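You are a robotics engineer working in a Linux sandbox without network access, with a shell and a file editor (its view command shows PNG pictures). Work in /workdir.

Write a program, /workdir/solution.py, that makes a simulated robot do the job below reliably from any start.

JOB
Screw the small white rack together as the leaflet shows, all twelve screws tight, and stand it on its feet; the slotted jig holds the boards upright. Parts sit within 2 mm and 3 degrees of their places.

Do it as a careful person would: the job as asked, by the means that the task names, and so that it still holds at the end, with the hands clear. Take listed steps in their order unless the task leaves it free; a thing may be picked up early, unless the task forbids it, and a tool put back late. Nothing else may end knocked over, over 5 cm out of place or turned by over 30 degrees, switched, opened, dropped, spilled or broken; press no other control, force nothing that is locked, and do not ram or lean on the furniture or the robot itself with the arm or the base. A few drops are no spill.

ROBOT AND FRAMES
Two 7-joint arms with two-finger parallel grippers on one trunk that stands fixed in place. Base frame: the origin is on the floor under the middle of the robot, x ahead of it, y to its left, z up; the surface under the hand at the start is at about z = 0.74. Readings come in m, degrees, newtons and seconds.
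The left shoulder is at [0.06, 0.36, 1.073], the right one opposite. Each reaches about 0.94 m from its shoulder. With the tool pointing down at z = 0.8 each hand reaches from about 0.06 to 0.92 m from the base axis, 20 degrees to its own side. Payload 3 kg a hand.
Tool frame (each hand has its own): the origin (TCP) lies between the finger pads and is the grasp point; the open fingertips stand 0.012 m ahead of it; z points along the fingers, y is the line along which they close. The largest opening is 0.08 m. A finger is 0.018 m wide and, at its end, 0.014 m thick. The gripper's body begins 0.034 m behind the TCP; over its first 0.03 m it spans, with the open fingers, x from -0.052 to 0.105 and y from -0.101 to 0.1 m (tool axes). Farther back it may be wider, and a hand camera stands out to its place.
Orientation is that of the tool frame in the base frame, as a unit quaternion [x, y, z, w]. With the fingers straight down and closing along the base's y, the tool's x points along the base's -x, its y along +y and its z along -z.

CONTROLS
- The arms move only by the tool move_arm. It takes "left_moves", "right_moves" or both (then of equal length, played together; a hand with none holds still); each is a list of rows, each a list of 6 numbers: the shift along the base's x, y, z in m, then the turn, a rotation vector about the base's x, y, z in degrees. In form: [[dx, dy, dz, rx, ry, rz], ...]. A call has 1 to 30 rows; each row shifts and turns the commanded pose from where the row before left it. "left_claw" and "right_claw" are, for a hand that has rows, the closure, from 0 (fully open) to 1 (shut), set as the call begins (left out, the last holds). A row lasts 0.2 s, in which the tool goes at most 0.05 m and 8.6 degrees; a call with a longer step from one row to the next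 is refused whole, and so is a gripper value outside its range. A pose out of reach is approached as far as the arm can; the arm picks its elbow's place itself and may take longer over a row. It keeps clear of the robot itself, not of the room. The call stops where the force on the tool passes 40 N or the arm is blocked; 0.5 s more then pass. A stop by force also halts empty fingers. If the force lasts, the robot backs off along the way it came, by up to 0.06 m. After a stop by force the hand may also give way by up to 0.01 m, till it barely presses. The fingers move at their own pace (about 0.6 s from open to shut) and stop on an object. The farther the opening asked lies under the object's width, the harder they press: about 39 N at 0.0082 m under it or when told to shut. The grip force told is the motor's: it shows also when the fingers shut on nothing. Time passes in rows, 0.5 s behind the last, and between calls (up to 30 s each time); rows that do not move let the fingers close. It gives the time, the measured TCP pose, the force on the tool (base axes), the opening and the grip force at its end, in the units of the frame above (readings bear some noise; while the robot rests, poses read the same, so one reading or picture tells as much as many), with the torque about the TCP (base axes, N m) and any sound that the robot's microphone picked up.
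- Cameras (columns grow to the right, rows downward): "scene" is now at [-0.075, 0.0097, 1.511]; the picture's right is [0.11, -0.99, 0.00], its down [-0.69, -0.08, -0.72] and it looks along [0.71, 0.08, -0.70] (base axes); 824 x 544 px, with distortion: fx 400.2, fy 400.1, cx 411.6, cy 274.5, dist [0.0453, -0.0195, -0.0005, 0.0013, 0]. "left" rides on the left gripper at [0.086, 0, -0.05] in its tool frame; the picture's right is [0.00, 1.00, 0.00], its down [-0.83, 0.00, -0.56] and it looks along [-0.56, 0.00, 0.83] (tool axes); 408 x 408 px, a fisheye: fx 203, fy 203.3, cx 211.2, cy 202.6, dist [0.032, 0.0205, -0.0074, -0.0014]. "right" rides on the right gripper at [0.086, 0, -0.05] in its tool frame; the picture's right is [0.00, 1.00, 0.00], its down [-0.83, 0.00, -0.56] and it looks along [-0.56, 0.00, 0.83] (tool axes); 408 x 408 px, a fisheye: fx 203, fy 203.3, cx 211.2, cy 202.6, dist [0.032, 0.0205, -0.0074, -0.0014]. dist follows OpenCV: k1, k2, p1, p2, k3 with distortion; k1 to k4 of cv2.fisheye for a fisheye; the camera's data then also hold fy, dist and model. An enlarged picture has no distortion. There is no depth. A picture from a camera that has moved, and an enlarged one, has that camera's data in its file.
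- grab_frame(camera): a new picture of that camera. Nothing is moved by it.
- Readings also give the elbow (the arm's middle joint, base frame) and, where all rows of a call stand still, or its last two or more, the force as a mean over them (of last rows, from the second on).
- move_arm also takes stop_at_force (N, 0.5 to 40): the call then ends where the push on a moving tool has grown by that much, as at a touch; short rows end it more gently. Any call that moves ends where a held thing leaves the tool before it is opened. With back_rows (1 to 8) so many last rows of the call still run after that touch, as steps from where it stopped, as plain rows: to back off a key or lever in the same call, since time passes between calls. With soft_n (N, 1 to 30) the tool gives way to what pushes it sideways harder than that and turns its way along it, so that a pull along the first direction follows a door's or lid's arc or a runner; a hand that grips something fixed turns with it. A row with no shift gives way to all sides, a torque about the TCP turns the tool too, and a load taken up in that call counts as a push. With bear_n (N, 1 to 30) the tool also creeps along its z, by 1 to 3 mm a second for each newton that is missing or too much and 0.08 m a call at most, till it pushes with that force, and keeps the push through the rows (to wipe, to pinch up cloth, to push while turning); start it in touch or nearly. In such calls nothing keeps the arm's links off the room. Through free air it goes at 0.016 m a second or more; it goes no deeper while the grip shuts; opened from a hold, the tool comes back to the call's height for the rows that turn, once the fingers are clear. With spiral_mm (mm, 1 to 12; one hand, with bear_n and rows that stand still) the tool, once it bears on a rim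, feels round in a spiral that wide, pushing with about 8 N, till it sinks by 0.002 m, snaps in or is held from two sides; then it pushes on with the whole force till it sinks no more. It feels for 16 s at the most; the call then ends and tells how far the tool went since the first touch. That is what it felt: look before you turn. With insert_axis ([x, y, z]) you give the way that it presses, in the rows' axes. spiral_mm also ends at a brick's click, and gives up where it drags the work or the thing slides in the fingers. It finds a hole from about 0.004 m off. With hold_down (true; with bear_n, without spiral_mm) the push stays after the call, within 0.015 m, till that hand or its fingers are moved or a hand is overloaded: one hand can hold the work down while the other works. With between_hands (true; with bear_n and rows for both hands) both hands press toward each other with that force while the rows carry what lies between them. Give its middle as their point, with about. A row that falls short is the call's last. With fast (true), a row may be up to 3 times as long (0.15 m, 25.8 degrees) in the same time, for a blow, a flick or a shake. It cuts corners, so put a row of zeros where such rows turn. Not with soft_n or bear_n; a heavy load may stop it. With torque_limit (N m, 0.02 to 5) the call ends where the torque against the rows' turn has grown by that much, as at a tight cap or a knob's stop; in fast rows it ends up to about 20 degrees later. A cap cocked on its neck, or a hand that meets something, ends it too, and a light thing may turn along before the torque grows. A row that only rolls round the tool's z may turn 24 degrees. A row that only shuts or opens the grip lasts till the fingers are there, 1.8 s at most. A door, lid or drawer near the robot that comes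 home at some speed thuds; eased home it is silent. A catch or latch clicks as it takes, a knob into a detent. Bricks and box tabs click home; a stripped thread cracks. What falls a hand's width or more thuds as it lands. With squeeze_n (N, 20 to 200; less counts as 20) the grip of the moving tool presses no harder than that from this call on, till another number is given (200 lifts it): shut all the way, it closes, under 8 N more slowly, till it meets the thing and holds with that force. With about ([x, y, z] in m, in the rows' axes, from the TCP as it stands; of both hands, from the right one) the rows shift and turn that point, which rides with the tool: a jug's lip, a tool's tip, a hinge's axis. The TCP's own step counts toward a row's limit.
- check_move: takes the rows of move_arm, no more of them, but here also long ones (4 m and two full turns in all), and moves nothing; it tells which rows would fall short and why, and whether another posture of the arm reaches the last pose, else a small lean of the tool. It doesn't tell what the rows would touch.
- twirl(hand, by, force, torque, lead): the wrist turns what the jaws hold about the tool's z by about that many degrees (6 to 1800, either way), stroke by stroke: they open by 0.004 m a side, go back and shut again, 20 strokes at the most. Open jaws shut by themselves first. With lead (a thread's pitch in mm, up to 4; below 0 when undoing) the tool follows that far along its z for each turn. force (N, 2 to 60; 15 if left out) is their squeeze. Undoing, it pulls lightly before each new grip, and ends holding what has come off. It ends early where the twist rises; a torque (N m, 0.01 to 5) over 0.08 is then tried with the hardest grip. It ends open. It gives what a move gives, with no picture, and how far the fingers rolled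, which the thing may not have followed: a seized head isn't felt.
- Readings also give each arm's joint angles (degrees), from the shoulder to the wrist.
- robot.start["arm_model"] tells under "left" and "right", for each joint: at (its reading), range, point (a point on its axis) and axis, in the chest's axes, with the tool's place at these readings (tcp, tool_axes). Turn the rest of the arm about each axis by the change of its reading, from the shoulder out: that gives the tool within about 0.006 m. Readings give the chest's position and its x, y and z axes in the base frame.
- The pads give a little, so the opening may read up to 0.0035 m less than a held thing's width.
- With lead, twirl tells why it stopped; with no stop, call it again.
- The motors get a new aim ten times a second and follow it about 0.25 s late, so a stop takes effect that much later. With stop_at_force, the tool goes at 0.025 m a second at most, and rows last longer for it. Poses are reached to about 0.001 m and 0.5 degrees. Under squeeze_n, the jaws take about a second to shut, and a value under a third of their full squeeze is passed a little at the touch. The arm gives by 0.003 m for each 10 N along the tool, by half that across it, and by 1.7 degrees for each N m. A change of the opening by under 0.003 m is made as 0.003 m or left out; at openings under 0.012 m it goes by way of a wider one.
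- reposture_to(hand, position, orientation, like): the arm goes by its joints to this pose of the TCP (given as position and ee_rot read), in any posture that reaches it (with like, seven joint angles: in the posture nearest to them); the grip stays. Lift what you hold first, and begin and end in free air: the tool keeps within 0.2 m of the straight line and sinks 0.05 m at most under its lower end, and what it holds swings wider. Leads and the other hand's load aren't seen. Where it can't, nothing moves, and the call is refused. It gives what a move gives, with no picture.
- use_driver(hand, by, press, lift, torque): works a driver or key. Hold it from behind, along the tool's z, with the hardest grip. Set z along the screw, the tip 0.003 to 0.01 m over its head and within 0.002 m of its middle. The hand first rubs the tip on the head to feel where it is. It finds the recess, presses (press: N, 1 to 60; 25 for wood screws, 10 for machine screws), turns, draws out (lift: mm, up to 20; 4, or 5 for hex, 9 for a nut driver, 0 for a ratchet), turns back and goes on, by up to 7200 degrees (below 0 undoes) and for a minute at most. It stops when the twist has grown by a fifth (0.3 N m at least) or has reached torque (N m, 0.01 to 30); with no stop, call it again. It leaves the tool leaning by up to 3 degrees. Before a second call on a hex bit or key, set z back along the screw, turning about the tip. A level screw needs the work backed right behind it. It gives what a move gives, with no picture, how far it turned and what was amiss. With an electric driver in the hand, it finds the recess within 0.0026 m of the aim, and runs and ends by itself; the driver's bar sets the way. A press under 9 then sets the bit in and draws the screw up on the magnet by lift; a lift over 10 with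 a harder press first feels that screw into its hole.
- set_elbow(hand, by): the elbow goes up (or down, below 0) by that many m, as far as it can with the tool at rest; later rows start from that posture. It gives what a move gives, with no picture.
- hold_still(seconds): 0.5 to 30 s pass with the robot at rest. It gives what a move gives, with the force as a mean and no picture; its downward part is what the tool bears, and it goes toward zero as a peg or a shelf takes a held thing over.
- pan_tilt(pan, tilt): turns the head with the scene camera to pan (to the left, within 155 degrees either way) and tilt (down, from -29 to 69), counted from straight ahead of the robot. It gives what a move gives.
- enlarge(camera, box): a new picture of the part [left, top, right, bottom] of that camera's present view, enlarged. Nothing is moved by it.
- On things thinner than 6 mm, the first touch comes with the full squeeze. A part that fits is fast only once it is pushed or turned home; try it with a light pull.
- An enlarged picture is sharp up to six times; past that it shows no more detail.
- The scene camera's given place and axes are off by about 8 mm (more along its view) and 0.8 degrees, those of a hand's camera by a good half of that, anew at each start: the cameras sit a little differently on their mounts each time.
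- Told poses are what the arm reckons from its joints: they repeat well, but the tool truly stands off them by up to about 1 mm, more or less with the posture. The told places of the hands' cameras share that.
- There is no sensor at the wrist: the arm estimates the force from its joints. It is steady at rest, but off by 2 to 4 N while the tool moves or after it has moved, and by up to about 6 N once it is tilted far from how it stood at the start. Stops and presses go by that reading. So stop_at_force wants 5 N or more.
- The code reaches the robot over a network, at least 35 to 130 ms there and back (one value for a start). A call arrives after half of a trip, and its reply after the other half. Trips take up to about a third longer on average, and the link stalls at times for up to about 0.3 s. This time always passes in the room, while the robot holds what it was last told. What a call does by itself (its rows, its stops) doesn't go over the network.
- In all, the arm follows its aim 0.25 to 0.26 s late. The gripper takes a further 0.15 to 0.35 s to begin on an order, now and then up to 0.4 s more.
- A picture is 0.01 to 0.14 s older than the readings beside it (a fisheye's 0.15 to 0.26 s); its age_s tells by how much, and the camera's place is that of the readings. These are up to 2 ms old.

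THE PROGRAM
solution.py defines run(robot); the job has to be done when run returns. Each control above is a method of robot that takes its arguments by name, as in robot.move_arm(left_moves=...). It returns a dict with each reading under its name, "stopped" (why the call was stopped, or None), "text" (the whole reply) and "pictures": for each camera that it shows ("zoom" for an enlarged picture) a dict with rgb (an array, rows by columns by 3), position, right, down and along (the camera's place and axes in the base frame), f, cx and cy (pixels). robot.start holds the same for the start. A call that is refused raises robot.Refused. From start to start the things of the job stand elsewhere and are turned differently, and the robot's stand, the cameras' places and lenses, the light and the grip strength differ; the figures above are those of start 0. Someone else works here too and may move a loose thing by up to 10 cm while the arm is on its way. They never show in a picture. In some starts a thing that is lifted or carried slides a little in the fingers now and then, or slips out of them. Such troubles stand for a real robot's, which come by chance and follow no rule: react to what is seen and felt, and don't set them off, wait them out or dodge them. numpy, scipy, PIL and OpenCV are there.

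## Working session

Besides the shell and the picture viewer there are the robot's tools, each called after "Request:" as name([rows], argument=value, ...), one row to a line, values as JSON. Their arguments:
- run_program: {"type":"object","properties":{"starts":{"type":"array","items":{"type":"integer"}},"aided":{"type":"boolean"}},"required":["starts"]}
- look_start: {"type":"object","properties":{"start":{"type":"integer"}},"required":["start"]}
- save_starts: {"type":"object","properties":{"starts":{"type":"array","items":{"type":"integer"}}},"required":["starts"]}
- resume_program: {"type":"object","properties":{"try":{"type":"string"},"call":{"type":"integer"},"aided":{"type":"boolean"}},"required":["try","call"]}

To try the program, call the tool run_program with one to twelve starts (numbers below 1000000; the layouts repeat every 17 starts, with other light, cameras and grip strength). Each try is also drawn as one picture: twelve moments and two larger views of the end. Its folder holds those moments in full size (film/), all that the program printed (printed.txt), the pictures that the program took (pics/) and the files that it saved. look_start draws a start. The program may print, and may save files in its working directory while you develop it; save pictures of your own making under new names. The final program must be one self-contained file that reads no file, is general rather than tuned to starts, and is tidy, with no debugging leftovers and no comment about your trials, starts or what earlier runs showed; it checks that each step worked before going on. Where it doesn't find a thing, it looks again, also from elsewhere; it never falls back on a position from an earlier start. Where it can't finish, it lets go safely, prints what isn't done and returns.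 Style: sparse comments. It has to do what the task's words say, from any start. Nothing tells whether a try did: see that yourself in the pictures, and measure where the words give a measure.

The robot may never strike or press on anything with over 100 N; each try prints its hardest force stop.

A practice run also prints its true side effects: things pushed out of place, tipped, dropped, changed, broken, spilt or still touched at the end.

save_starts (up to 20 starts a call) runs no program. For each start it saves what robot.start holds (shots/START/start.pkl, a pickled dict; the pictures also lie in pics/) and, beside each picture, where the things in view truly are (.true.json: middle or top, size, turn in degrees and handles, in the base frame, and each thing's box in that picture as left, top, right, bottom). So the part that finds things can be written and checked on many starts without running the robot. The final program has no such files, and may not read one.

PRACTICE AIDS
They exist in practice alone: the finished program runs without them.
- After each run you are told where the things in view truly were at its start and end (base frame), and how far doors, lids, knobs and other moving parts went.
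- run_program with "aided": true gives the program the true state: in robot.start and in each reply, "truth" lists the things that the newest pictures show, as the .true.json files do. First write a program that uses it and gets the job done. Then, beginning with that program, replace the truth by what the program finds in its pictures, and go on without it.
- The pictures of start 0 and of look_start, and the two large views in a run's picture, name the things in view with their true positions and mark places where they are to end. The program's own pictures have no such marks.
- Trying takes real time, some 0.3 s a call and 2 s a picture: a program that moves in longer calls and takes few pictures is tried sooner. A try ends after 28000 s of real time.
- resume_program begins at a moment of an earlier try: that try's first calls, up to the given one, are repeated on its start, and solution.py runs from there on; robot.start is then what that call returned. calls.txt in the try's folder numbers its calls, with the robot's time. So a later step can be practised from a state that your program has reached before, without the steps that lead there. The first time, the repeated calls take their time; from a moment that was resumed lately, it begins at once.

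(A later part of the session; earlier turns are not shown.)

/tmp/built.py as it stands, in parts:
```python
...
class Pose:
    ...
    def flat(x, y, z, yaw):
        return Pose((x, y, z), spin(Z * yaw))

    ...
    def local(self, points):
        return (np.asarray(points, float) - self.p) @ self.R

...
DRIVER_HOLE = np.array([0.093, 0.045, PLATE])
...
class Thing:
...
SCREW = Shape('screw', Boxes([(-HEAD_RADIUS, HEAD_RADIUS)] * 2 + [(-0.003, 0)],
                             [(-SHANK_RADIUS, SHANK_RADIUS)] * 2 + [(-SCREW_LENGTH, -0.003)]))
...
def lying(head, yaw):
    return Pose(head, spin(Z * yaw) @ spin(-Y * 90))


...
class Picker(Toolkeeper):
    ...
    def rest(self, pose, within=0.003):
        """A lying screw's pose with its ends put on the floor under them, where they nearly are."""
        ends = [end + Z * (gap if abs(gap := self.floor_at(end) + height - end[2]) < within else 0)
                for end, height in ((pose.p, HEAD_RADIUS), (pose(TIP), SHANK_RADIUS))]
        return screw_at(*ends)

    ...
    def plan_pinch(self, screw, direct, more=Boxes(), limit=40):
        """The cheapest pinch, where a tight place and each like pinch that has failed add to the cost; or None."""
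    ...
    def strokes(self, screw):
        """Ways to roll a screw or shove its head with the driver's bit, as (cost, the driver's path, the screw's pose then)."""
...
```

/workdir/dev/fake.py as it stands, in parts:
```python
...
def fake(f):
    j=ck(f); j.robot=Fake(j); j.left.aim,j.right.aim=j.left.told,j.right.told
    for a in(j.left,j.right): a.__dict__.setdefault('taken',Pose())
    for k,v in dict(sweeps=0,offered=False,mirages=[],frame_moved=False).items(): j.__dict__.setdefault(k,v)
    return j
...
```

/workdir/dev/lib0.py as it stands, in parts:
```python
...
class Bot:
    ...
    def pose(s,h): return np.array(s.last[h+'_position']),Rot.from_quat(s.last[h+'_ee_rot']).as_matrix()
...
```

```bash
cd /workdir; cat /tmp/k1.py; cat dev/fake.py; ls runs/055_start94/ | head -30; sed -n '165,201p;523,525p;560,563p;818,820p' runs/055_start94/notes.txt | cut -c1-330
```

```text
exec(open('/workdir/dev/fake.py').read())
j=fake('runs/053_start89/ck_11.pkl'); H=j.holder.pose
base=[t for t in j.things if t.shape is not SCREW]
for x,y,h in ((0.05,-0.094,-176),(-0.1,-0.094,-4),(0.028,0.094,4)):
    s=Thing(SCREW,j.rest(lying(H([x,y,0.005]),H.yaw+h),0.1)); j.things=base+[s]; t=time.time()
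    p=j.plan_pinch(s,False); st=j.plan_stroke(s)
    print((x,y,h),'pinch',p and (round(p[0],1),(p[1].local(s.pose([[0,0,0],TIP]))*1e3).round().tolist()),'stroke',st and (round(st[0],1),len(st[1]),H.local(st[2].p).round(3),round(heading(-st[2].R[:,2]))),'sweep',j.sweep([s]),round(time.time()-t))
exec(open('/workdir/dev/off.py').read())
Bench.note=lambda s,*a:print('   ',*[str(x)[:70] for x in a])
class Fake:
    """kinematic stand-in, for smoke tests only"""
    class Refused(Exception): pass
    def __init__(s,j):
        s.j=j; s.st=dict(j.state); s.pose={a.side:a.told for a in(j.left,j.right)}; s.next_width=[]; s.stop=None; s.n=0; s.log=[]
        for a in(j.left,j.right): a.offset=np.zeros(3); s.put(a.side,s.pose[a.side])
        j.state=dict(s.st)
    def put(s,side,p,q=None):
        a=getattr(s.j,side); s.pose[side]=p
        s.st[side+'_position']=p.p.tolist(); s.st[side+'_ee_rot']=Rotation.from_matrix(p.R).as_quat().tolist()
        if q is None:
            old=np.array(s.st[side+'_joint angles']); q=a.links.easy(p,0) if abs(old[4])<85 else None
            if q is None: q=a.links.nearest(p,old)
        if q is None: print('UNREACHABLE',side,p.p)
        else: s.st[side+'_joint angles']=list(q)
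    def reply(s,stopped=None): return dict(s.st,stopped=stopped)
    def move_arm(s,**k):
        side='left' if 'left_moves' in k else 'right'; p=s.pose[side]; stopped=None
        for r in k[side+'_moves']:
            assert np.linalg.norm(r[:3])<=0.05 and np.linalg.norm(r[3:])<=8.6,r
            n=Pose(p.p+r[:3],spin(r[3:])@p.R)
            if 'stop_at_force' in k and s.stop and s.stop(side,n): stopped='touch'; break
            p=n
        s.put(side,p); s.st['t']+=0.2*len(k[side+'_moves'])+0.5
        if side+'_claw' in k:
            w=(1-k[side+'_claw'])*0.08
            s.st[side+'_grip_width']=max(w,s.next_width.pop(0)) if w==0 and s.next_width else w
        return s.reply(stopped)
    def set_elbow(s,**k): return s.reply()
    def reposture_to(s,hand,position,orientation,like):
        print('    reposture',np.round(like)); s.put(hand,Pose(position,Rotation.from_quat(orientation).as_matrix()),like); return s.reply()
    def enlarge(s,camera,box):
        c=s.pose[camera]@CAMERA if camera!='scene' else Pose((0,0,1.5),attitude(0,45,90))
        return dict(pictures=dict(zoom=dict(rgb=np.full((408,408,3),128,np.uint8),f=600,cx=204,cy=204,position=c.p,right=c.R[:,0],down=c.R[:,1],along=c.R[:,2])))
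def fake(f):
    j=ck(f); j.robot=Fake(j); j.left.aim,j.right.aim=j.left.told,j.right.told
    for a in(j.left,j.right): a.__dict__.setdefault('taken',Pose())
    for k,v in dict(sweeps=0,offered=False,mirages=[],frame_moved=False).items(): j.__dict__.setdefault(k,v)
    return j
_measure=Workshop.measure
def measure(self,thing,pose,views,free,reach,*a,**k):
    _measure(self,thing,pose,views,free,reach,*a,**k); return 100,pose
Workshop.measure=measure
calls.txt
ck_1.pkl
ck_10.pkl
ck_11.pkl
ck_2.pkl
ck_3.pkl
ck_4.pkl
ck_5.pkl
ck_6.pkl
ck_7.pkl
ck_8.pkl
ck_9.pkl
film
film.png
log.pkl
moves.txt
notes.txt
pics
printed.txt
solution.py
 828.5 #582 spot 0.91 [1.7043 0.6016 0.    ] 2
 830.2 #583 stopped in row 4 (right hand): the force on the tool changed by as much as was asked; the commanded pose now lies on the row's line, as far along as the tool got; trying again
 844.9 #611 edges holder 626 0.63 [ 0.7817 -0.2481  0.7357] [ 0.    0.   -0.36]
 844.9 #611 holes holder 12 0.98 [ 0.7818 -0.2482  0.736 ] [ 0.    0.   -0.29]
 844.9 #611 screws 12 [(np.float64(-0.07), np.float64(-0.022), np.float64(0.038), -180, 1), (np.float64(-0.043), np.float64(0.013), np.float64(0.032), 4, np.float64(0.99)), (np.float64(-0.086), np.float64(-0.048), np.float64(0.032), 0, np.float64(0.99)), (np.float64(-0.077), np.float64(0.012), np.float64(0.032), 22, np.float64(0
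 844.9 #611 cost False 9.6 [0.015 0.04  0.012]
 844.9 #611 pinch [[3.0, -8.0, 9.0], [-15.0, 14.0, 15.0]] 7
 875.5 #613 spot 0.61 [6.5929 1.5836 0.    ] 1
 875.5 #613 the screw has rolled; trying again
 875.5 #613 stroke 6.5 5 [0.022 0.042 0.012]
 885.0 #615 edges holder 204 0.78 [ 0.7825 -0.2481  0.736 ] [ 0.    0.   -0.29]
 885.0 #615 holes holder 4 1.0 [ 0.7829 -0.248   0.736 ] [ 0.    0.   -0.29]
 885.0 #616 driver turn 0
 907.6 #632 edges holder 189 0.7 [ 0.7823 -0.2478  0.736 ] [ 0.    0.   -0.35]
 907.6 #632 holes holder 4 1.0 [ 0.7827 -0.2476  0.736 ] [ 0.    0.   -0.31]
 913.5 #638 down stopped in row 5 (right hand): the force on the tool changed by as much as was asked; the commanded pose now lies on the row's line, as far along as the tool got [ 0.1282  0.4243 55.5137] [ 0.4  1.  -1.8]
 934.2 #639 spiral [0.8282 0.9243 0.1137]
 952.2 #668 edges holder 581 0.54 [ 0.7812 -0.2485  0.7358] [ 0.    0.   -0.02]
 952.2 #668 holes holder 12 0.88 [ 0.7814 -0.2485  0.736 ] [0.   0.   0.01]
 952.2 #668 screws 12 [(np.float64(-0.07), np.float64(-0.022), np.float64(0.038), -180, 1), (np.float64(-0.077), np.float64(0.012), np.float64(0.032), 22, np.float64(0.99)), (np.float64(-0.086), np.float64(-0.048), np.float64(0.032), 1, np.float64(0.97)), (np.float64(-0.155), np.float64(-0.11), np.float64(0.006), 12, np.float64(
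 952.2 #668 cost False 9.6 [0.015 0.04  0.012]
 952.2 #668 pinch [[3.0, -8.0, 9.0], [-15.0, 14.0, 15.0]] 8
 984.8 #670 spot 0.85 [2.3854 0.851  0.    ] 1
 989.6 #674 down [ 0.8257 -0.1004  0.7263]
 992.4 #676 width 0.0082
1000.1 #683 spot 0.19 [1.1712 1.2411 0.    ] 0
1000.1 #683 the screw is not where it was; trying again
1011.2 #709 edges holder 493 0.58 [ 0.7814 -0.2486  0.736 ] [0.   0.   0.05]
1011.2 #709 holes holder 12 1.0 [ 0.7818 -0.2485  0.7361] [ 0.    0.   -0.01]
1011.2 #709 screws 12 [(np.float64(-0.07), np.float64(-0.022), np.float64(0.038), -180, 1), (np.float64(-0.086), np.float64(-0.049), np.float64(0.032), 2, np.float64(1.0)), (np.float64(-0.043), np.float64(0.013), np.float64(0.032), 4, np.float64(1.0)), (np.float64(-0.044), np.float64(-0.103), np.float64(0.006), -78, np.float64(0
1011.2 #709 cost False 6.6 [0.012 0.049 0.012]
1011.2 #709 pinch [[1.0, -1.0, 9.0], [-27.0, 9.0, 15.0]] 7
1038.2 #711 spot 0.87 [0.3821 0.577  0.    ] 1
1039.8 #712 stopped in row 5 (right hand): the force on the tool changed by as much as was asked; the commanded pose now lies on the row's line, as far along as the tool got; trying again
1053.0 #739 edges holder 647 0.59 [ 0.7819 -0.2483  0.7357] [ 0.    0.   -0.07]
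1053.0 #739 holes holder 12 0.95 [ 0.782  -0.2484  0.7359] [ 0.    0.   -0.02]
1053.0 #739 screws 12 [(np.float64(-0.07), np.float64(-0.022), np.float64(0.038), -180, 1), (np.float64(-0.086), np.float64(-0.048), np.float64(0.032), 1, np.float64(0.99)), (np.float64(-0.118), np.float64(0.011), np.float64(0.032), -16, np.float64(0.99)), (np.float64(-0.077), np.float64(0.012), np.float64(0.032), 23, np.float64
2473.5 #1814 hole [-1.5488  0.5589  0.4043] [-1.2495  0.4883 -1.651 ]
2473.5 #1814 in hand 1.0 [-3.5672 -0.0849  0.0285] [ 0.4727 -2.5093 -0.0044]
2477.8 #1819 in 14.206887882903807 0.013
2739.0 #1951 spiral [ 0.3208  0.2717 -0.064 ]
2760.0 #1981 edges holder 646 0.63 [ 0.7875 -0.2457  0.7358] [ 0.    0.   -2.82]
2760.0 #1981 holes holder 12 0.99 [ 0.7878 -0.2456  0.7359] [ 0.    0.   -2.88]
2760.0 #1981 screws 1 [(np.float64(0.022), np.float64(0.057), np.float64(0.012), 9, np.float64(0.98))]
4736.8 #3238 edges holder 588 0.58 [ 0.7874 -0.2444  0.7357] [ 0.    0.   -4.32]
4736.8 #3238 holes holder 12 1.0 [ 0.7875 -0.2445  0.7362] [ 0.    0.   -4.24]
4736.8 #3238 screws 1 [(np.float64(0.02), np.float64(0.074), np.float64(0.012), 1, np.float64(0.97))]
```

```bash
cd /workdir; for n in 583 712 1607 1673; do grep -E "^#?$n\b" runs/055_start94/moves.txt | cut -c1-330; done; head -3 runs/055_start94/moves.txt | cut -c1-250; cat /tmp/v.py; sed -n 1,75p src/d_shapes.py; grep -n "HAND\b\|def fingers" -A3 src/b_arm.py | head -40
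```

```text
583 move_arm r [0.7853, -0.2051, 0.7806] q [14.5, 53.3, -2.8, 83.5, 2.5, 35.4, 3.7] F [-0.6, 1.1, 1.2] w 0.021 stopped in row 4 (right hand): the force on the tool changed by as much as was asked; the commanded pose now l 
712 move_arm r [0.7865, -0.1994, 0.7803] q [11.7, 53.7, 1.0, 82.5, -2.6, 36.0, 6.9] F [-0.3, 0.5, 1.1] w 0.015 stopped in row 5 (right hand): the force on the tool changed by as much as was asked; the commanded pose now l 
1607 move_arm r [0.7868, -0.3305, 0.7803] q [-13.3, 53.9, 18.9, 85.0, -23.6, 39.3, -164.4] F [0.1, 1.7, 3.5] w 0.0179 stopped in row 5 (right hand): the force on the tool changed by as much as was asked; the commanded pose now l 
1673 move_arm r [0.7842, -0.3322, 0.7801] q [6.7, 51.7, -5.3, 85.6, 5.9, 38.3, -1.0] F [-0.1, 1.8, 3.4] w 0.0173 stopped in row 5 (right hand): the force on the tool changed by as much as was asked; the commanded pose now l 
1 pan_tilt  
3 move_arm l [0.4203, 0.52, 1.0596] q [-0.9, -28.2, -21.8, 146.8, -11.5, 60.2, -14.7] F [-0.8, -1.1, 0.1] w 0.08  
4 move_arm r [0.4202, -0.4406, 1.06] q [-3.8, -31.7, -8.4, 151.1, -4.8, 60.3, -8.6] F [1.8, 1.4, 0.4] w 0.08  
exec(open('/workdir/dev/off.py').read())
run=glob.glob(f'/workdir/runs/{sys.argv[1]}')[0]; ns=list(map(int,sys.argv[2].split(','))); word=sys.argv[3] if len(sys.argv)>3 else None
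L=pickle.load(open(f'{run}/log.pkl','rb')); fs=sorted(glob.glob(f'{run}/pics/*zoom.png'),key=lambda f:int(os.path.basename(f).split('_')[0]))[-len(L):]
ims=[]
for l,f in zip(L,fs):
    if l['n'] in ns:
        im=cv2.imread(f); im=cv2.resize(im,(int(400*im.shape[1]/im.shape[0]),400),interpolation=cv2.INTER_AREA); cv2.putText(im,str(l['n']),(5,20),0,0.7,(0,255,255),2); ims.append(im)
        if word: print(l['n'],[(t['centre'],t.get('yaw'),t.get('tilt')) for t in l['truth'] or [] if any(w in t['name'] for w in word.split(',')) and 'size' in t])
tile(ims,3)


# ---------------------------------------------------------------- the things

THICK = 0.014
BOARD_LENGTH, BOARD_WIDTH = 0.17, 0.095
PITCH = 0.1
JIG_HEIGHT, SLOT_DEPTH, SLOT_RIM = 0.04, 0.032, 0.0176
CLEATS = 0.018
PLATE, BLOCK, STAND = 0.008, 0.028, 0.07
DRIVER_HOLE = np.array([0.093, 0.045, PLATE])
HAND_DRIVER = Boxes([(0.088, 0.098), (-0.05, -0.04), (STAND, 0.1)], [(0.08, 0.107), (-0.058, -0.032), (0.095, 0.12)],
                    [(0.076, 0.112), (-0.063, -0.027), (0.115, 0.202)])
SCREW_LENGTH, HEAD_RADIUS, SHANK_RADIUS = 0.03, 0.00385, 0.00175
COUNTERSINK, PILOT = 0.0042, 0.0015
HOLES = np.array([(u, v, 0) for u in (-PITCH, 0, PITCH) for v in (-0.028, 0.028)])


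def loop(corners, z=0.0, closed=True):
    """Edges on an upward face, in the form of Boxes.edges."""
    corners = [np.array([*c, z]) for c in corners]
    return np.array([[a, b, Z, Z] for a, b in zip(corners, corners[1:] + corners[:closed])])


def line(a, b):
    return loop([a, b], closed=False)


def rectangle(x, y, z=0.0):
    return loop([(x[0], y[0]), (x[1], y[0]), (x[1], y[1]), (x[0], y[1])], z)


class Shape:
    """solid: for clearance; outline and stripes (light or dark): to search by; edges and holes: to measure by."""

    def __init__(self, name, solid, outline=np.zeros((0, 4, 3)), edges=None, stripes=None, holes=(), radius=0.0):
        self.name, self.solid, self.outline, self.edges = name, solid, outline, edges
        self.holes, self.radius = np.reshape(holes, (-1, 3)), radius
        self.cues = [('edge', outline[:, :2])] + [(kind, lines[:, :2]) for kind, lines in (stripes or {}).items()]
        if len(holes):
            self.cues.append(('spot', np.stack([self.holes, self.holes + X * 1e-3], 1)))


class Thing:
    def __init__(self, shape, pose):
        self.shape, self.pose = shape, pose

    @property
    def solid(self):
        return self.shape.solid.at(self.pose)

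    def corners(self, margin=0.01):
        return self.solid.grown(margin).corners()


def frame_shape(name, hand):
    """Origin on the outer face over the middle rung, x toward the top; the round corner is at y of sign `hand`."""
    def rail(inset):
        side, top, radius = 0.0625 - inset, 0.175 - inset, 0.05 - inset
        arc = [(0.125 + radius * np.sin(a), hand * (0.0125 + radius * np.cos(a))) for a in np.linspace(0, np.pi / 2, 7)]
        return loop([(-0.132, hand * side), *arc, (top, -hand * side), (-0.132, -hand * side)], closed=False)

    rungs = [line((u + side, -0.0485), (u + side, 0.0485)) for u in (-PITCH, 0, PITCH) for side in (-0.008, 0.008)]
    outline = np.vstack([rail(0), rail(THICK), *rungs])
    depth = (-THICK, 0)
    solid = Boxes([(-0.135, 0.175), (0.0485, 0.0625), depth], [(-0.135, 0.175), (-0.0625, -0.0485), depth],
                  [(0.135, 0.175), (-0.0625, 0.0625), depth],
                  *([(u - 0.008, u + 0.008), (-0.0485, 0.0485), depth] for u in (-PITCH, 0, PITCH)))
    return Shape(name, solid, outline, outline, {'light': rail(THICK / 2)}, HOLES, COUNTERSINK)


def board_shape(name, places):
    """Boards on their long edge, origin in the middle, x along them."""
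    length, top = (-BOARD_LENGTH / 2, BOARD_LENGTH / 2), BOARD_WIDTH / 2
    across = [(y - THICK / 2, y + THICK / 2) for y in places]
10:HAND = Boxes([(-0.022, 0.022), (-0.104, 0.104), (-0.07, -0.0355)],
11-             [(-0.029, 0.029), (-0.104, 0.104), (-0.15, -0.07)],
12-             [(-0.053, -0.02), (-0.018, 0.018), (-0.084, -0.044)],
13-             [(0.02, 0.085), (-0.009, 0.009), (-0.1, -0.068)],
--
21:def fingers(width):
22-    middles = FINGER.c + Y * width / 2
23-    return Boxes.of(middles, FINGER.R, FINGER.h) + Boxes.of(middles * [1, -1, 1], FINGER.R, FINGER.h)
24-
--
148:        return (HAND + fingers(self.width if width is None else width) + load).at(pose)
149-
150-    def carrying(self, pose):
151-        """The tool pose that puts the held thing at a pose."""
```

```bash
cd /workdir; cat > /tmp/k2.py <<'E'
exec(open('/workdir/dev/fake.py').read())
j=fake('runs/055_start94/ck_11.pkl'); j.holder.pose=Pose.flat(0.7875,-0.2445,j.holder.pose.p[2],-4); H=j.holder.pose
j.hand_driver.pose=H; j.driver.pose=H@Pose(DRIVER_HOLE); j.failures=[]; j.raked=[]
print(j.frame.pose.p, j.frame.pose.yaw, H.local(j.frame.pose.p), j.loose)
base=[t for t in j.things if t.shape is not SCREW]
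for x,h in ((0.022,0),(0.012,0),(0.022,30),(0.022,-30),(0.03,60),(0.03,-60),(0.03,90),(0.03,-90),(0.04,180)):
  row=[]; t=time.time()
  for y in (0.075,0.06,0.045,0.03,0.015,0,-0.02,-0.05):
    s=Thing(SCREW,j.rest(lying(H([x,y,0.012]),H.yaw+h),0.1)); j.things=base+[s]
    p=j.plan_pinch(s,False); row.append(p and round(p[0],1))
  print((x,h),row,round(time.time()-t),flush=True)
E
python3 /tmp/k2.py; python3 /tmp/v.py 055_start94 3213,3215,3218,3220,3223,3225
```

```text
[0.6589 0.0727 0.9362] -89.81504917237805 [-0.1504  0.3074  0.2003] []
(0.022, 0) [None, None, None, np.float64(2.0), np.float64(0.2), np.float64(0.2), np.float64(0.4), np.float64(0.8)] 8
(0.012, 0) [None, None, None, np.float64(3.5), np.float64(0.5), np.float64(0.2), np.float64(0.5), np.float64(0.5)] 11
(0.022, 30) [None, None, None, np.float64(3.6), np.float64(2.3), np.float64(0.9), np.float64(0.4), np.float64(1.2)] 8
(0.022, -30) [None, None, None, np.float64(4.4), np.float64(0.6), np.float64(0.9), np.float64(1.8), np.float64(2.3)] 10
(0.03, 60) [None, None, None, None, np.float64(9.8), np.float64(5.8), np.float64(2.7), np.float64(4.9)] 11
(0.03, -60) [None, None, None, np.float64(8.8), np.float64(2.7), np.float64(4.0), np.float64(6.7), np.float64(6.7)] 12
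(0.03, 90) [None, None, None, None, np.float64(17.9), np.float64(9.0), np.float64(8.4), np.float64(10.1)] 19
(0.03, -90) [None, None, None, np.float64(9.2), np.float64(8.4), np.float64(8.9), np.float64(10.1), np.float64(5.6)] 8
(0.04, 180) [None, None, None, np.float64(5.1), np.float64(2.2), np.float64(0.8), np.float64(1.7), np.float64(1.7)] 10
```

View /workdir/runs/055_start94/film.png

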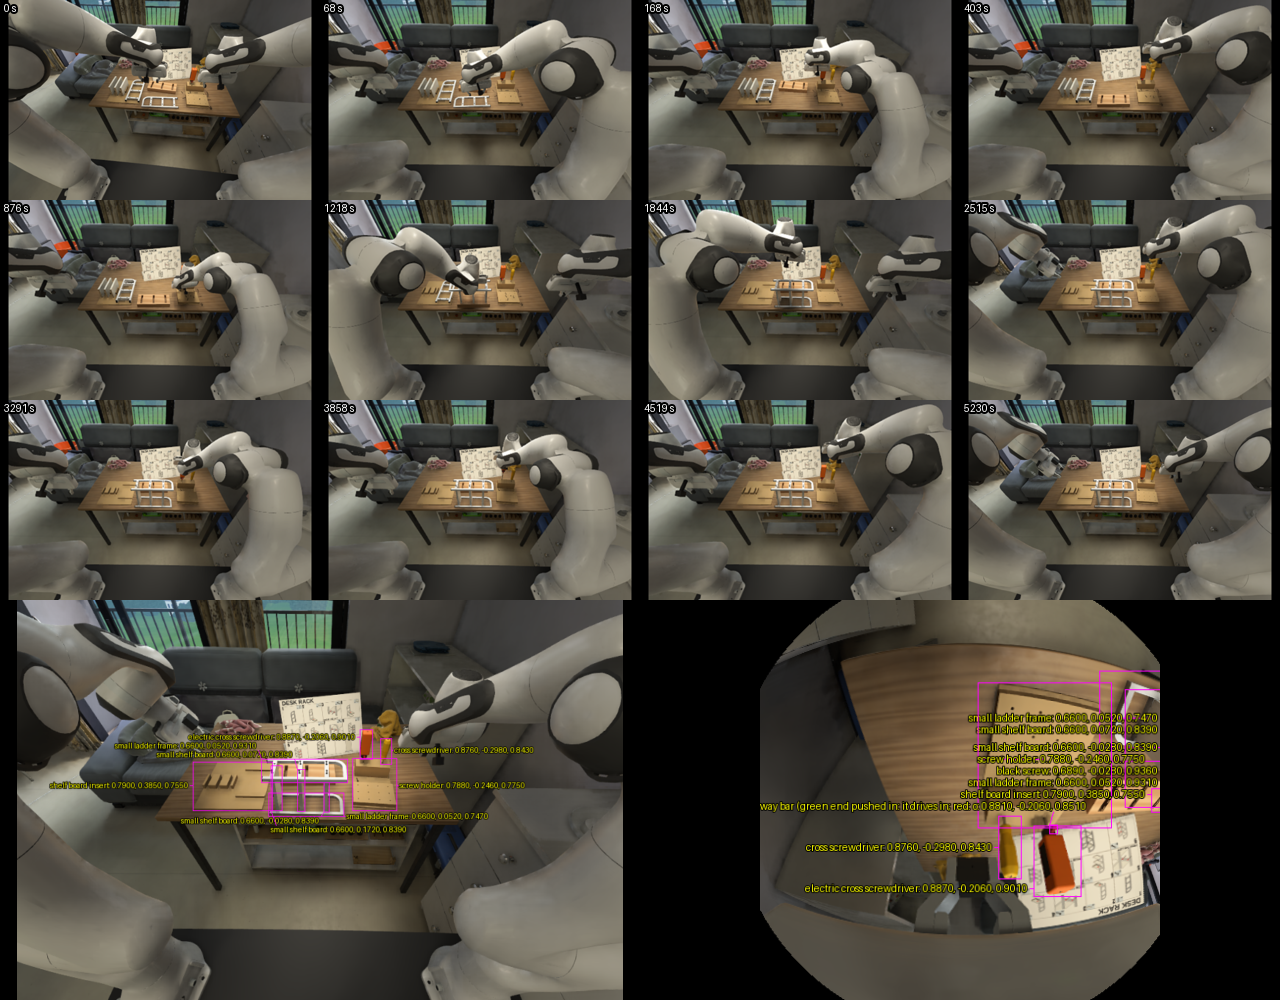

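```bash
cd /workdir; cat src/k_rack.py; grep -n "def drag\b" -A42 src/h_parts.py; sed -n 75,125p src/d_shapes.py
```

```text
# ---------------------------------------------------------------- turning the rack

RACK_GRIP = Pose((0.026 - BOARD_WIDTH / 2, 0, -0.124), attitude(0, 90, 180))
UNDERSIDE = Pose((0, 0, -THICK - BOARD_LENGTH), spin(X * 180))
FOOT = 0.135


class Builder(Driller):
    """Turns the rack over and stands it up."""

    rack = None

    def take_rack(self, frames):
        """Grip the middle board by its near edge. The rack has the axes of its upper frame."""
        arm, top = self.left, self.frame
        if self.rack in self.things:
            arm.move(width=0.04)
            arm.back_off(-X * 0.1, step=0.015)
            top.pose = self.rack.pose
            self.things = [thing for thing in self.things if thing is not self.rack] + [self.shelves, *frames]
        self.park(self.right)
        self.sight(arm, top, FROM_ABOVE, FLAT, OPEN)
        self.shelves.pose = top.pose - Z * THICK
        if not self.jig_free:
            self.jig.pose = Pose.flat(*top.pose.p[:2], self.jig.pose.p[2], top.pose.yaw - 90)
        boards = SHELVES.solid.at(Pose(-Z * THICK))
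        solid = boards + top.shape.solid
        if len(frames) > 1:
            frames[0].pose = top.pose @ UNDERSIDE @ Pose(Z * THICK)
            solid += frames[0].solid.at(top.pose.inverse())
        self.rack = rack = Thing(Shape('rack', solid, edges=boards.edges()), top.pose)

        def grip():
            return facing(rack.pose @ Pose(R=spin(Z * 90)), 0) @ RACK_GRIP

        self.travel(arm, grip() - X * 0.1, rest=2)
        view = arm.look(rack.pose(boards.corners()))
        cover = self.others(self.shelves, *frames) + arm.hand(view.tool)
        seen, share, count = refine(rack.shape, [view], rack.pose, cover=cover)
        self.note('rack', share, count, (seen.p - rack.pose.p) * 1e3, seen.yaw - rack.pose.yaw)
        if share < 0.3 or seen.apart(rack.pose)[0] > 0.006:
            raise Trouble('the rack is not where it was')
        arm.move(grip() - X * 0.045, width=0.05)
        arm.move(grip(), step=0.005, stop_at_force=12)
        arm.take(rack, THICK)
        self.things = [thing for thing in self.things if thing not in (self.shelves, *frames)] + [rack]

    def return_jig(self):
        """Push the jig home by the rack that stands in it, and lift the rack out."""
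        arm, jig, home = self.left, self.jig, self.jig_home
        if not self.jig_free:
            in_hand = jig.pose.inverse() @ arm.aim
            for short in (0.005, 0.015, 0.025, 0.035):
                goal = Pose(home.p - X * short, jig.pose.R)
                way = arm.aim.toward(goal @ in_hand, 0.02, 8)
                if self.room(arm, way + [way[-1] + Z * 0.05], Boxes(), start=arm.joints) > 0:
                    break
            try:
                arm.move(way[-1], step=0.008)
            finally:
                jig.pose = arm.told @ in_hand.inverse()
            self.note('pushed', jig.pose.p - home.p, arm.force)
            arm.move(arm.aim - X * 0.001, arm.aim + Z * (SLOT_DEPTH + 0.02), step=0.005)
            self.note('lifted', arm.force, arm.reading('wrist_torque'))
            self.jig_free = True

    def turn_rack(self, goal, way):
        """Roll the held rack about the fingers, the given way round, set it down at the goal and let go."""
        arm, rack = self.left, self.rack
        tool = arm.carrying(goal)
        above = tool.at_height(self.table + 0.205)
        left = wrap(spin_of(tool.R @ arm.aim.R.T)[0] - 100 * way) + 100 * way
        arm.move(arm.aim + Z * 0.02, step=0.008)
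        arm.move(above.turned(spin(-X * left)), step=0.015)
        self.note('above', arm.force, arm.reading('wrist_torque'))
        arm.move(above.turned(spin(-X * left / 2)), above, turn=5)
        self.note('turned', arm.force, arm.reading('wrist_torque'), arm.joints)
        arm.move(tool + Z * 0.012, step=0.012)
        self.note('down', arm.move(tool - Z * 0.002, step=0.002, feel=True, stop_at_force=16), (arm.told.p - tool.p) * 1e3, arm.force)
        if arm.told.p[2] > tool.p[2] + 0.008:
            arm.back_off(Z * 0.02, step=0.008)
            raise Trouble('the rack does not come down on the table')
        arm.release(0.04)
        arm.back_off(-X * 0.1, step=0.015)
        rack.pose = goal

    def flip_rack(self):
        """Lay the rack on its first frame, with the boards' free ends up."""
        first, arm = self.frames[0], self.left
        if not arm.held:
            self.take_rack([first])
        rack = self.rack
        self.return_jig()
        x, y, _ = self.work_place.p
        self.turn_rack(Pose((x - 0.005, y + 0.02, self.table), spin(X * 180) @ spin(Z * 90)), 1)
        first.pose, self.shelves.pose = rack.pose, rack.pose @ UNDERSIDE
        self.things = [thing for thing in self.things if thing is not rack] + [first, self.shelves]

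    def stand_rack(self):
        if not self.left.held:
            self.take_rack(self.frames)
        x, y, _ = self.work_place.p
        self.turn_rack(Pose((x + 0.005, y + 0.1, self.table + FOOT), spin(-X * 90) @ spin(-Z * 90)), -1)

    def check_rack(self):
        rack = self.rack
        self.clear_view()
        shape = Shape('rack', rack.shape.solid, edges=rack.shape.solid.edges())
        pose, share, count = refine(shape, [self.scene(rack.corners())], rack.pose, reaches=(0.01, 0.005, 0.003))
        self.note('standing', share, count, (pose.p - rack.pose.p) * 1e3)
        if share < 0.4:
            raise Trouble('the rack is not seen on its feet')

    def let_go(self, arm):
        """Put down what the hand holds and take it away."""
        if arm.held is self.driver:
            with contextlib.suppress(Trouble):
                self.return_driver()
        if arm.held:
            arm.move(arm.aim - Z * (arm.held.corners(0.005)[:, 2].max() - self.table), step=0.005, feel=True, stop_at_force=12)
            arm.release(min(arm.width + 0.02, OPEN))
            arm.back_off(-arm.aim.R[:, 2] * 0.06, step=0.015)
        self.park(arm)

    def steps(self):
        """The job's steps, each with the number of tries that it gets."""
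        return [('find the parts', self.calibrate_cameras, 2),
                ('find the parts', self.take_stock, 3),
                ('clear the work place', self.clear_work_place, 4),
                ('clear the work place', self.gather_screws, 10),
                ('fetch the jig', self.fetch_jig, 4),
                ('lay out the screws', self.gather_screws, 12),
                ('stand the boards in the jig', self.stand_boards, 1),
                ('lay the first frame on them', lambda: self.lay_frame(self.frames[0]), 4),
                ('screw it down', self.screw_frame, 1),
                ('turn the rack over and put the jig back', self.flip_rack, 4),
                ('lay the second frame on the boards', lambda: self.lay_frame(self.frames[1]), 4),
                ('screw that down', self.screw_frame, 1),
                ('stand the rack on its feet', self.stand_rack, 4),
                ('see that it stands', self.check_rack, 2)]


def run(robot):
    builder = Builder(robot)
    steps = builder.steps()
    for number, (_, step, tries) in enumerate(steps):
        try:
            builder.persist(step, tries=tries)
        except Exception as trouble:
            for arm in (builder.right, builder.left):
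                    builder.let_go(arm)
            print(f'Stopped: {trouble}. Not done:', '; '.join(dict.fromkeys(name for name, *_ in steps[number:])))
            return
    print('The rack is screwed together and stands on its feet.')
90:    def drag(self, arm, first, *poses):
91-        """Press the open fingertips on a thing's top at the first pose, and drag it through the others."""
92-        self.travel(arm, first + Z * 0.025, OPEN)
93-        arm.raise_elbow()
94-        arm.move(first + Z * 0.004, step=0.008)
95-        arm.move(rest=5, bear_n=26, **DOWN)
96-        for pose in poses:
97-            arm.move(pose, step=0.008, turn=1.5, bear_n=26, **DOWN)
98-        arm.back_off(Z * 0.04)
99-
100-    def drag_jig(self, goal):
101-        arm, jig = self.left, self.jig
102-        for tilt, back, yaw in ((15, 0.01, 0), (22, 0.01, 0), (30, 0.01, 0), (30, 0.025, -15), (38, 0.035, -20)):
103-            R = attitude(yaw, tilt)
104-            first, last = (pose @ Pose((-back, 0, reach_down(R)), R) for pose in (jig.pose, goal))
105-            if self.room(arm, [first + Z * 0.025, first, *first.toward(last, 0.03, 5)], self.others(jig), OPEN) > 0.002:
106-                return self.drag(arm, first, last)
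107-        raise Trouble('the jig is out of reach')
108-
109-    def fetch_jig(self):
110-        jig, goal = self.jig, self.work_place
111-        for attempt in range(7):
112-            self.sight(self.left, jig, FROM_ABOVE, FLAT, OPEN, moved=self.jig_home is not None)
113-            self.jig_home = self.jig_home or jig.pose
114-            distance, angle = jig.pose.apart(goal)
115-            if distance < 0.01 + 0.002 * attempt and angle < 4 + attempt:
116-                return self.park(self.left)
117-            # The arm gives and the fingers slip, so the hand goes a little farther than the jig is to.
118-            beyond = -np.sign(jig.pose.yaw) * min(abs(jig.pose.yaw), 2 + attempt)
119-            self.drag_jig(goal.turned(spin(Z * beyond)) + unit(goal.p - jig.pose.p) * 0.006)
120-            jig.pose = goal
121-        raise Trouble('the jig does not slide')
122-
123-    def in_slot(self, slot):
124-        return self.jig.pose @ Pose((0, slot * PITCH, BOARD_LENGTH / 2 - SLOT_DEPTH), UPRIGHT)
125-
126-    def entering(self, slot, ahead, depth, lean=0):
127-        """The tool pose with the held board's near corner so far from its place in the slot's mouth."""
128-        seat, axes = self.in_slot(slot), self.jig.pose.R
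129-        return self.left.carrying(Pose.holding(CORNER, seat(CORNER) + axes @ [ahead, 0, SLOT_DEPTH - depth],
130-                                               spin(-axes[:, 1] * lean) @ seat.R))
131-
132-    def check_board(self, turns):
    across = [(y - THICK / 2, y + THICK / 2) for y in places]
    solid = Boxes(*([length, y, (-top, top)] for y in across))
    tops = np.vstack([loop([(length[0], y), (length[1], y)], top, False) for y in places])
    return Shape(name, solid, np.vstack([rectangle(length, y, top) for y in across]), solid.edges(), {'light': tops})


def shelves_shape():
    """The standing boards in the axes of a frame on them, origin in the middle of their upper ends."""
    across, wide = [(u - THICK / 2, u + THICK / 2) for u in (-PITCH, 0, PITCH)], (-BOARD_WIDTH / 2, BOARD_WIDTH / 2)
    edges = Boxes(*([u, wide, (-0.08, 0)] for u in across)).edges()
    shape = Shape('boards', Boxes(*([u, wide, (-BOARD_LENGTH, 0)] for u in across)),
                  np.vstack([rectangle(u, wide) for u in across]), edges[edges[:, :2, 2].max(1) > -0.01])
    shape.holes, shape.radius = HOLES, PILOT
    return shape


def jig_shape():
    """Origin in the middle of the top, slots along x."""
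    solid = Boxes([(-0.06, 0.06), (-0.135, 0.135), (-JIG_HEIGHT, 0)])
    slots = np.vstack([rectangle((-0.049, 0.049), (y - 0.0085, y + 0.0085)) for y in (-PITCH, 0, PITCH)])
    shade = np.vstack([line((-0.045, y), (0.045, y)) for y in (-PITCH, 0, PITCH)])
    outline = np.vstack([rectangle((-0.06, 0.06), (-0.135, 0.135)), slots])
    return Shape('jig', solid, outline, outline, {'dark': shade})


def holder_shape():
    """Origin on the table under the middle, x toward the drivers."""
    block, stand = [(-0.1375, -0.0025), (-0.09, 0.09)], [(0.061, 0.125), (-0.08, 0.08)]
    solid = Boxes([(-0.145, 0.145), (-0.09, 0.09), (0, PLATE)], [*block, (PLATE, BLOCK)], [*stand, (PLATE, STAND)])
    holes = [(-0.07 + 0.045 * i, 0.045 * j, BLOCK) for i in (-1, 0, 1) for j in (-1.5, -0.5, 0.5, 1.5)]
    around = np.array([-0.005, 0.005])
    return Shape('holder', solid, np.vstack([rectangle(*block, BLOCK), rectangle(*stand, STAND)]), solid.edges(),
                 {'orange': rectangle(DRIVER_HOLE[0] + around, DRIVER_HOLE[1] + around, 0.17)}, holes, 0.00225)


def driver_shape():
    """The electric driver, origin at the tip of its bit, z toward the handle."""
    body = Boxes([(-0.021, 0.021), (-0.021, 0.021), (0.112, 0.22)])
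    way_bar = Boxes([(-0.033, 0.022), (-0.008, 0.008), (0.094, 0.111)])
    solid = body + way_bar + Boxes([(-0.017, 0.017)] * 2 + [(0.084, 0.112)], [(-0.004, 0.004)] * 2 + [(0, 0.084)])
    return Shape('driver', solid, rectangle((-0.021, 0.021), (-0.021, 0.021), 0.22), body.edges(),
                 {'orange': rectangle((-0.012, 0.012), (-0.012, 0.012), 0.22)})


FRAMES = frame_shape('first frame', -1), frame_shape('second frame', 1)
BOARD, BOARDS = board_shape('board', [0]), board_shape('boards', [-0.05, 0, 0.05])
SHELVES, JIG, HOLDER, DRIVER = shelves_shape(), jig_shape(), holder_shape(), driver_shape()
SCREW = Shape('screw', Boxes([(-HEAD_RADIUS, HEAD_RADIUS)] * 2 + [(-0.003, 0)],
                             [(-SHANK_RADIUS, SHANK_RADIUS)] * 2 + [(-SCREW_LENGTH, -0.003)]))
LADDER = Shape('frame', Boxes(), FRAMES[0].outline[abs(FRAMES[0].outline[:, :2, 0]).max(1) < 0.135], None,
               {'light': np.vstack([line((-0.13, v), (0.13, v)) for v in (-0.0555, 0.0555)])}, HOLES)
```

```bash
cd /workdir; cat > /tmp/k3.py <<'E'
exec(open('/workdir/dev/fake.py').read())
j=fake('runs/055_start94/ck_11.pkl'); j.holder.pose=Pose.flat(0.7875,-0.30,j.holder.pose.p[2],-1); H=j.holder.pose
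j.hand_driver.pose=H; j.driver.pose=H@Pose(DRIVER_HOLE); j.failures=[]; j.raked=[]
base=[t for t in j.things if t.shape is not SCREW]
for x,h in ((0.057,86),(0.057,-86),(0.057,100),(0.057,120),(0.057,150),(0.05,70),(0.045,60),(0.0015,94),(0.0015,-94),(0.0015,70),(0.0015,40)):
  row=[]; t=time.time()
  for y in (0.06,0.03,0,-0.045):
    s=Thing(SCREW,j.rest(lying(H([x,y,0.012]),H.yaw+h),0.1)); j.things=base+[s]
    p=j.plan_pinch(s,False); st=list(j.strokes(s)); row.append((p and int(p[0]),sum(c<14 for c,_,_ in st),sum(c>=14 for c,_,_ in st)))
  print((x,h),row,round(time.time()-t),flush=True)
E
python3 /tmp/k3.py
```

```text
(0.057, 86) [(None, 0, 2), (None, 0, 2), (None, 0, 0), (None, 0, 0)] 2
(0.057, -86) [(None, 0, 2), (None, 0, 2), (None, 0, 2), (None, 0, 0)] 2
(0.057, 100) [(None, 6, 1), (None, 0, 1), (None, 0, 0), (None, 0, 0)] 3
(0.057, 120) [(14, 10, 0), (None, 10, 0), (None, 10, 0), (None, 10, 0)] 3
(0.057, 150) [(9, 20, 0), (None, 20, 0), (5, 20, 0), (8, 15, 0)] 3
(0.05, 70) [(None, 0, 2), (None, 0, 2), (None, 0, 2), (None, 0, 2)] 5
(0.045, 60) [(None, 12, 2), (None, 12, 2), (10, 12, 2), (12, 6, 2)] 3
(0.0015, 94) [(11, 0, 2), (18, 0, 2), (18, 0, 2), (18, 0, 2)] 8
(0.0015, -94) [(18, 0, 2), (18, 0, 2), (18, 0, 2), (18, 0, 2)] 7
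(0.0015, 70) [(6, 10, 0), (9, 10, 0), (9, 10, 0), (9, 10, 0)] 4
(0.0015, 40) [(4, 20, 0), (5, 20, 0), (5, 20, 0), (5, 20, 0)] 4
```

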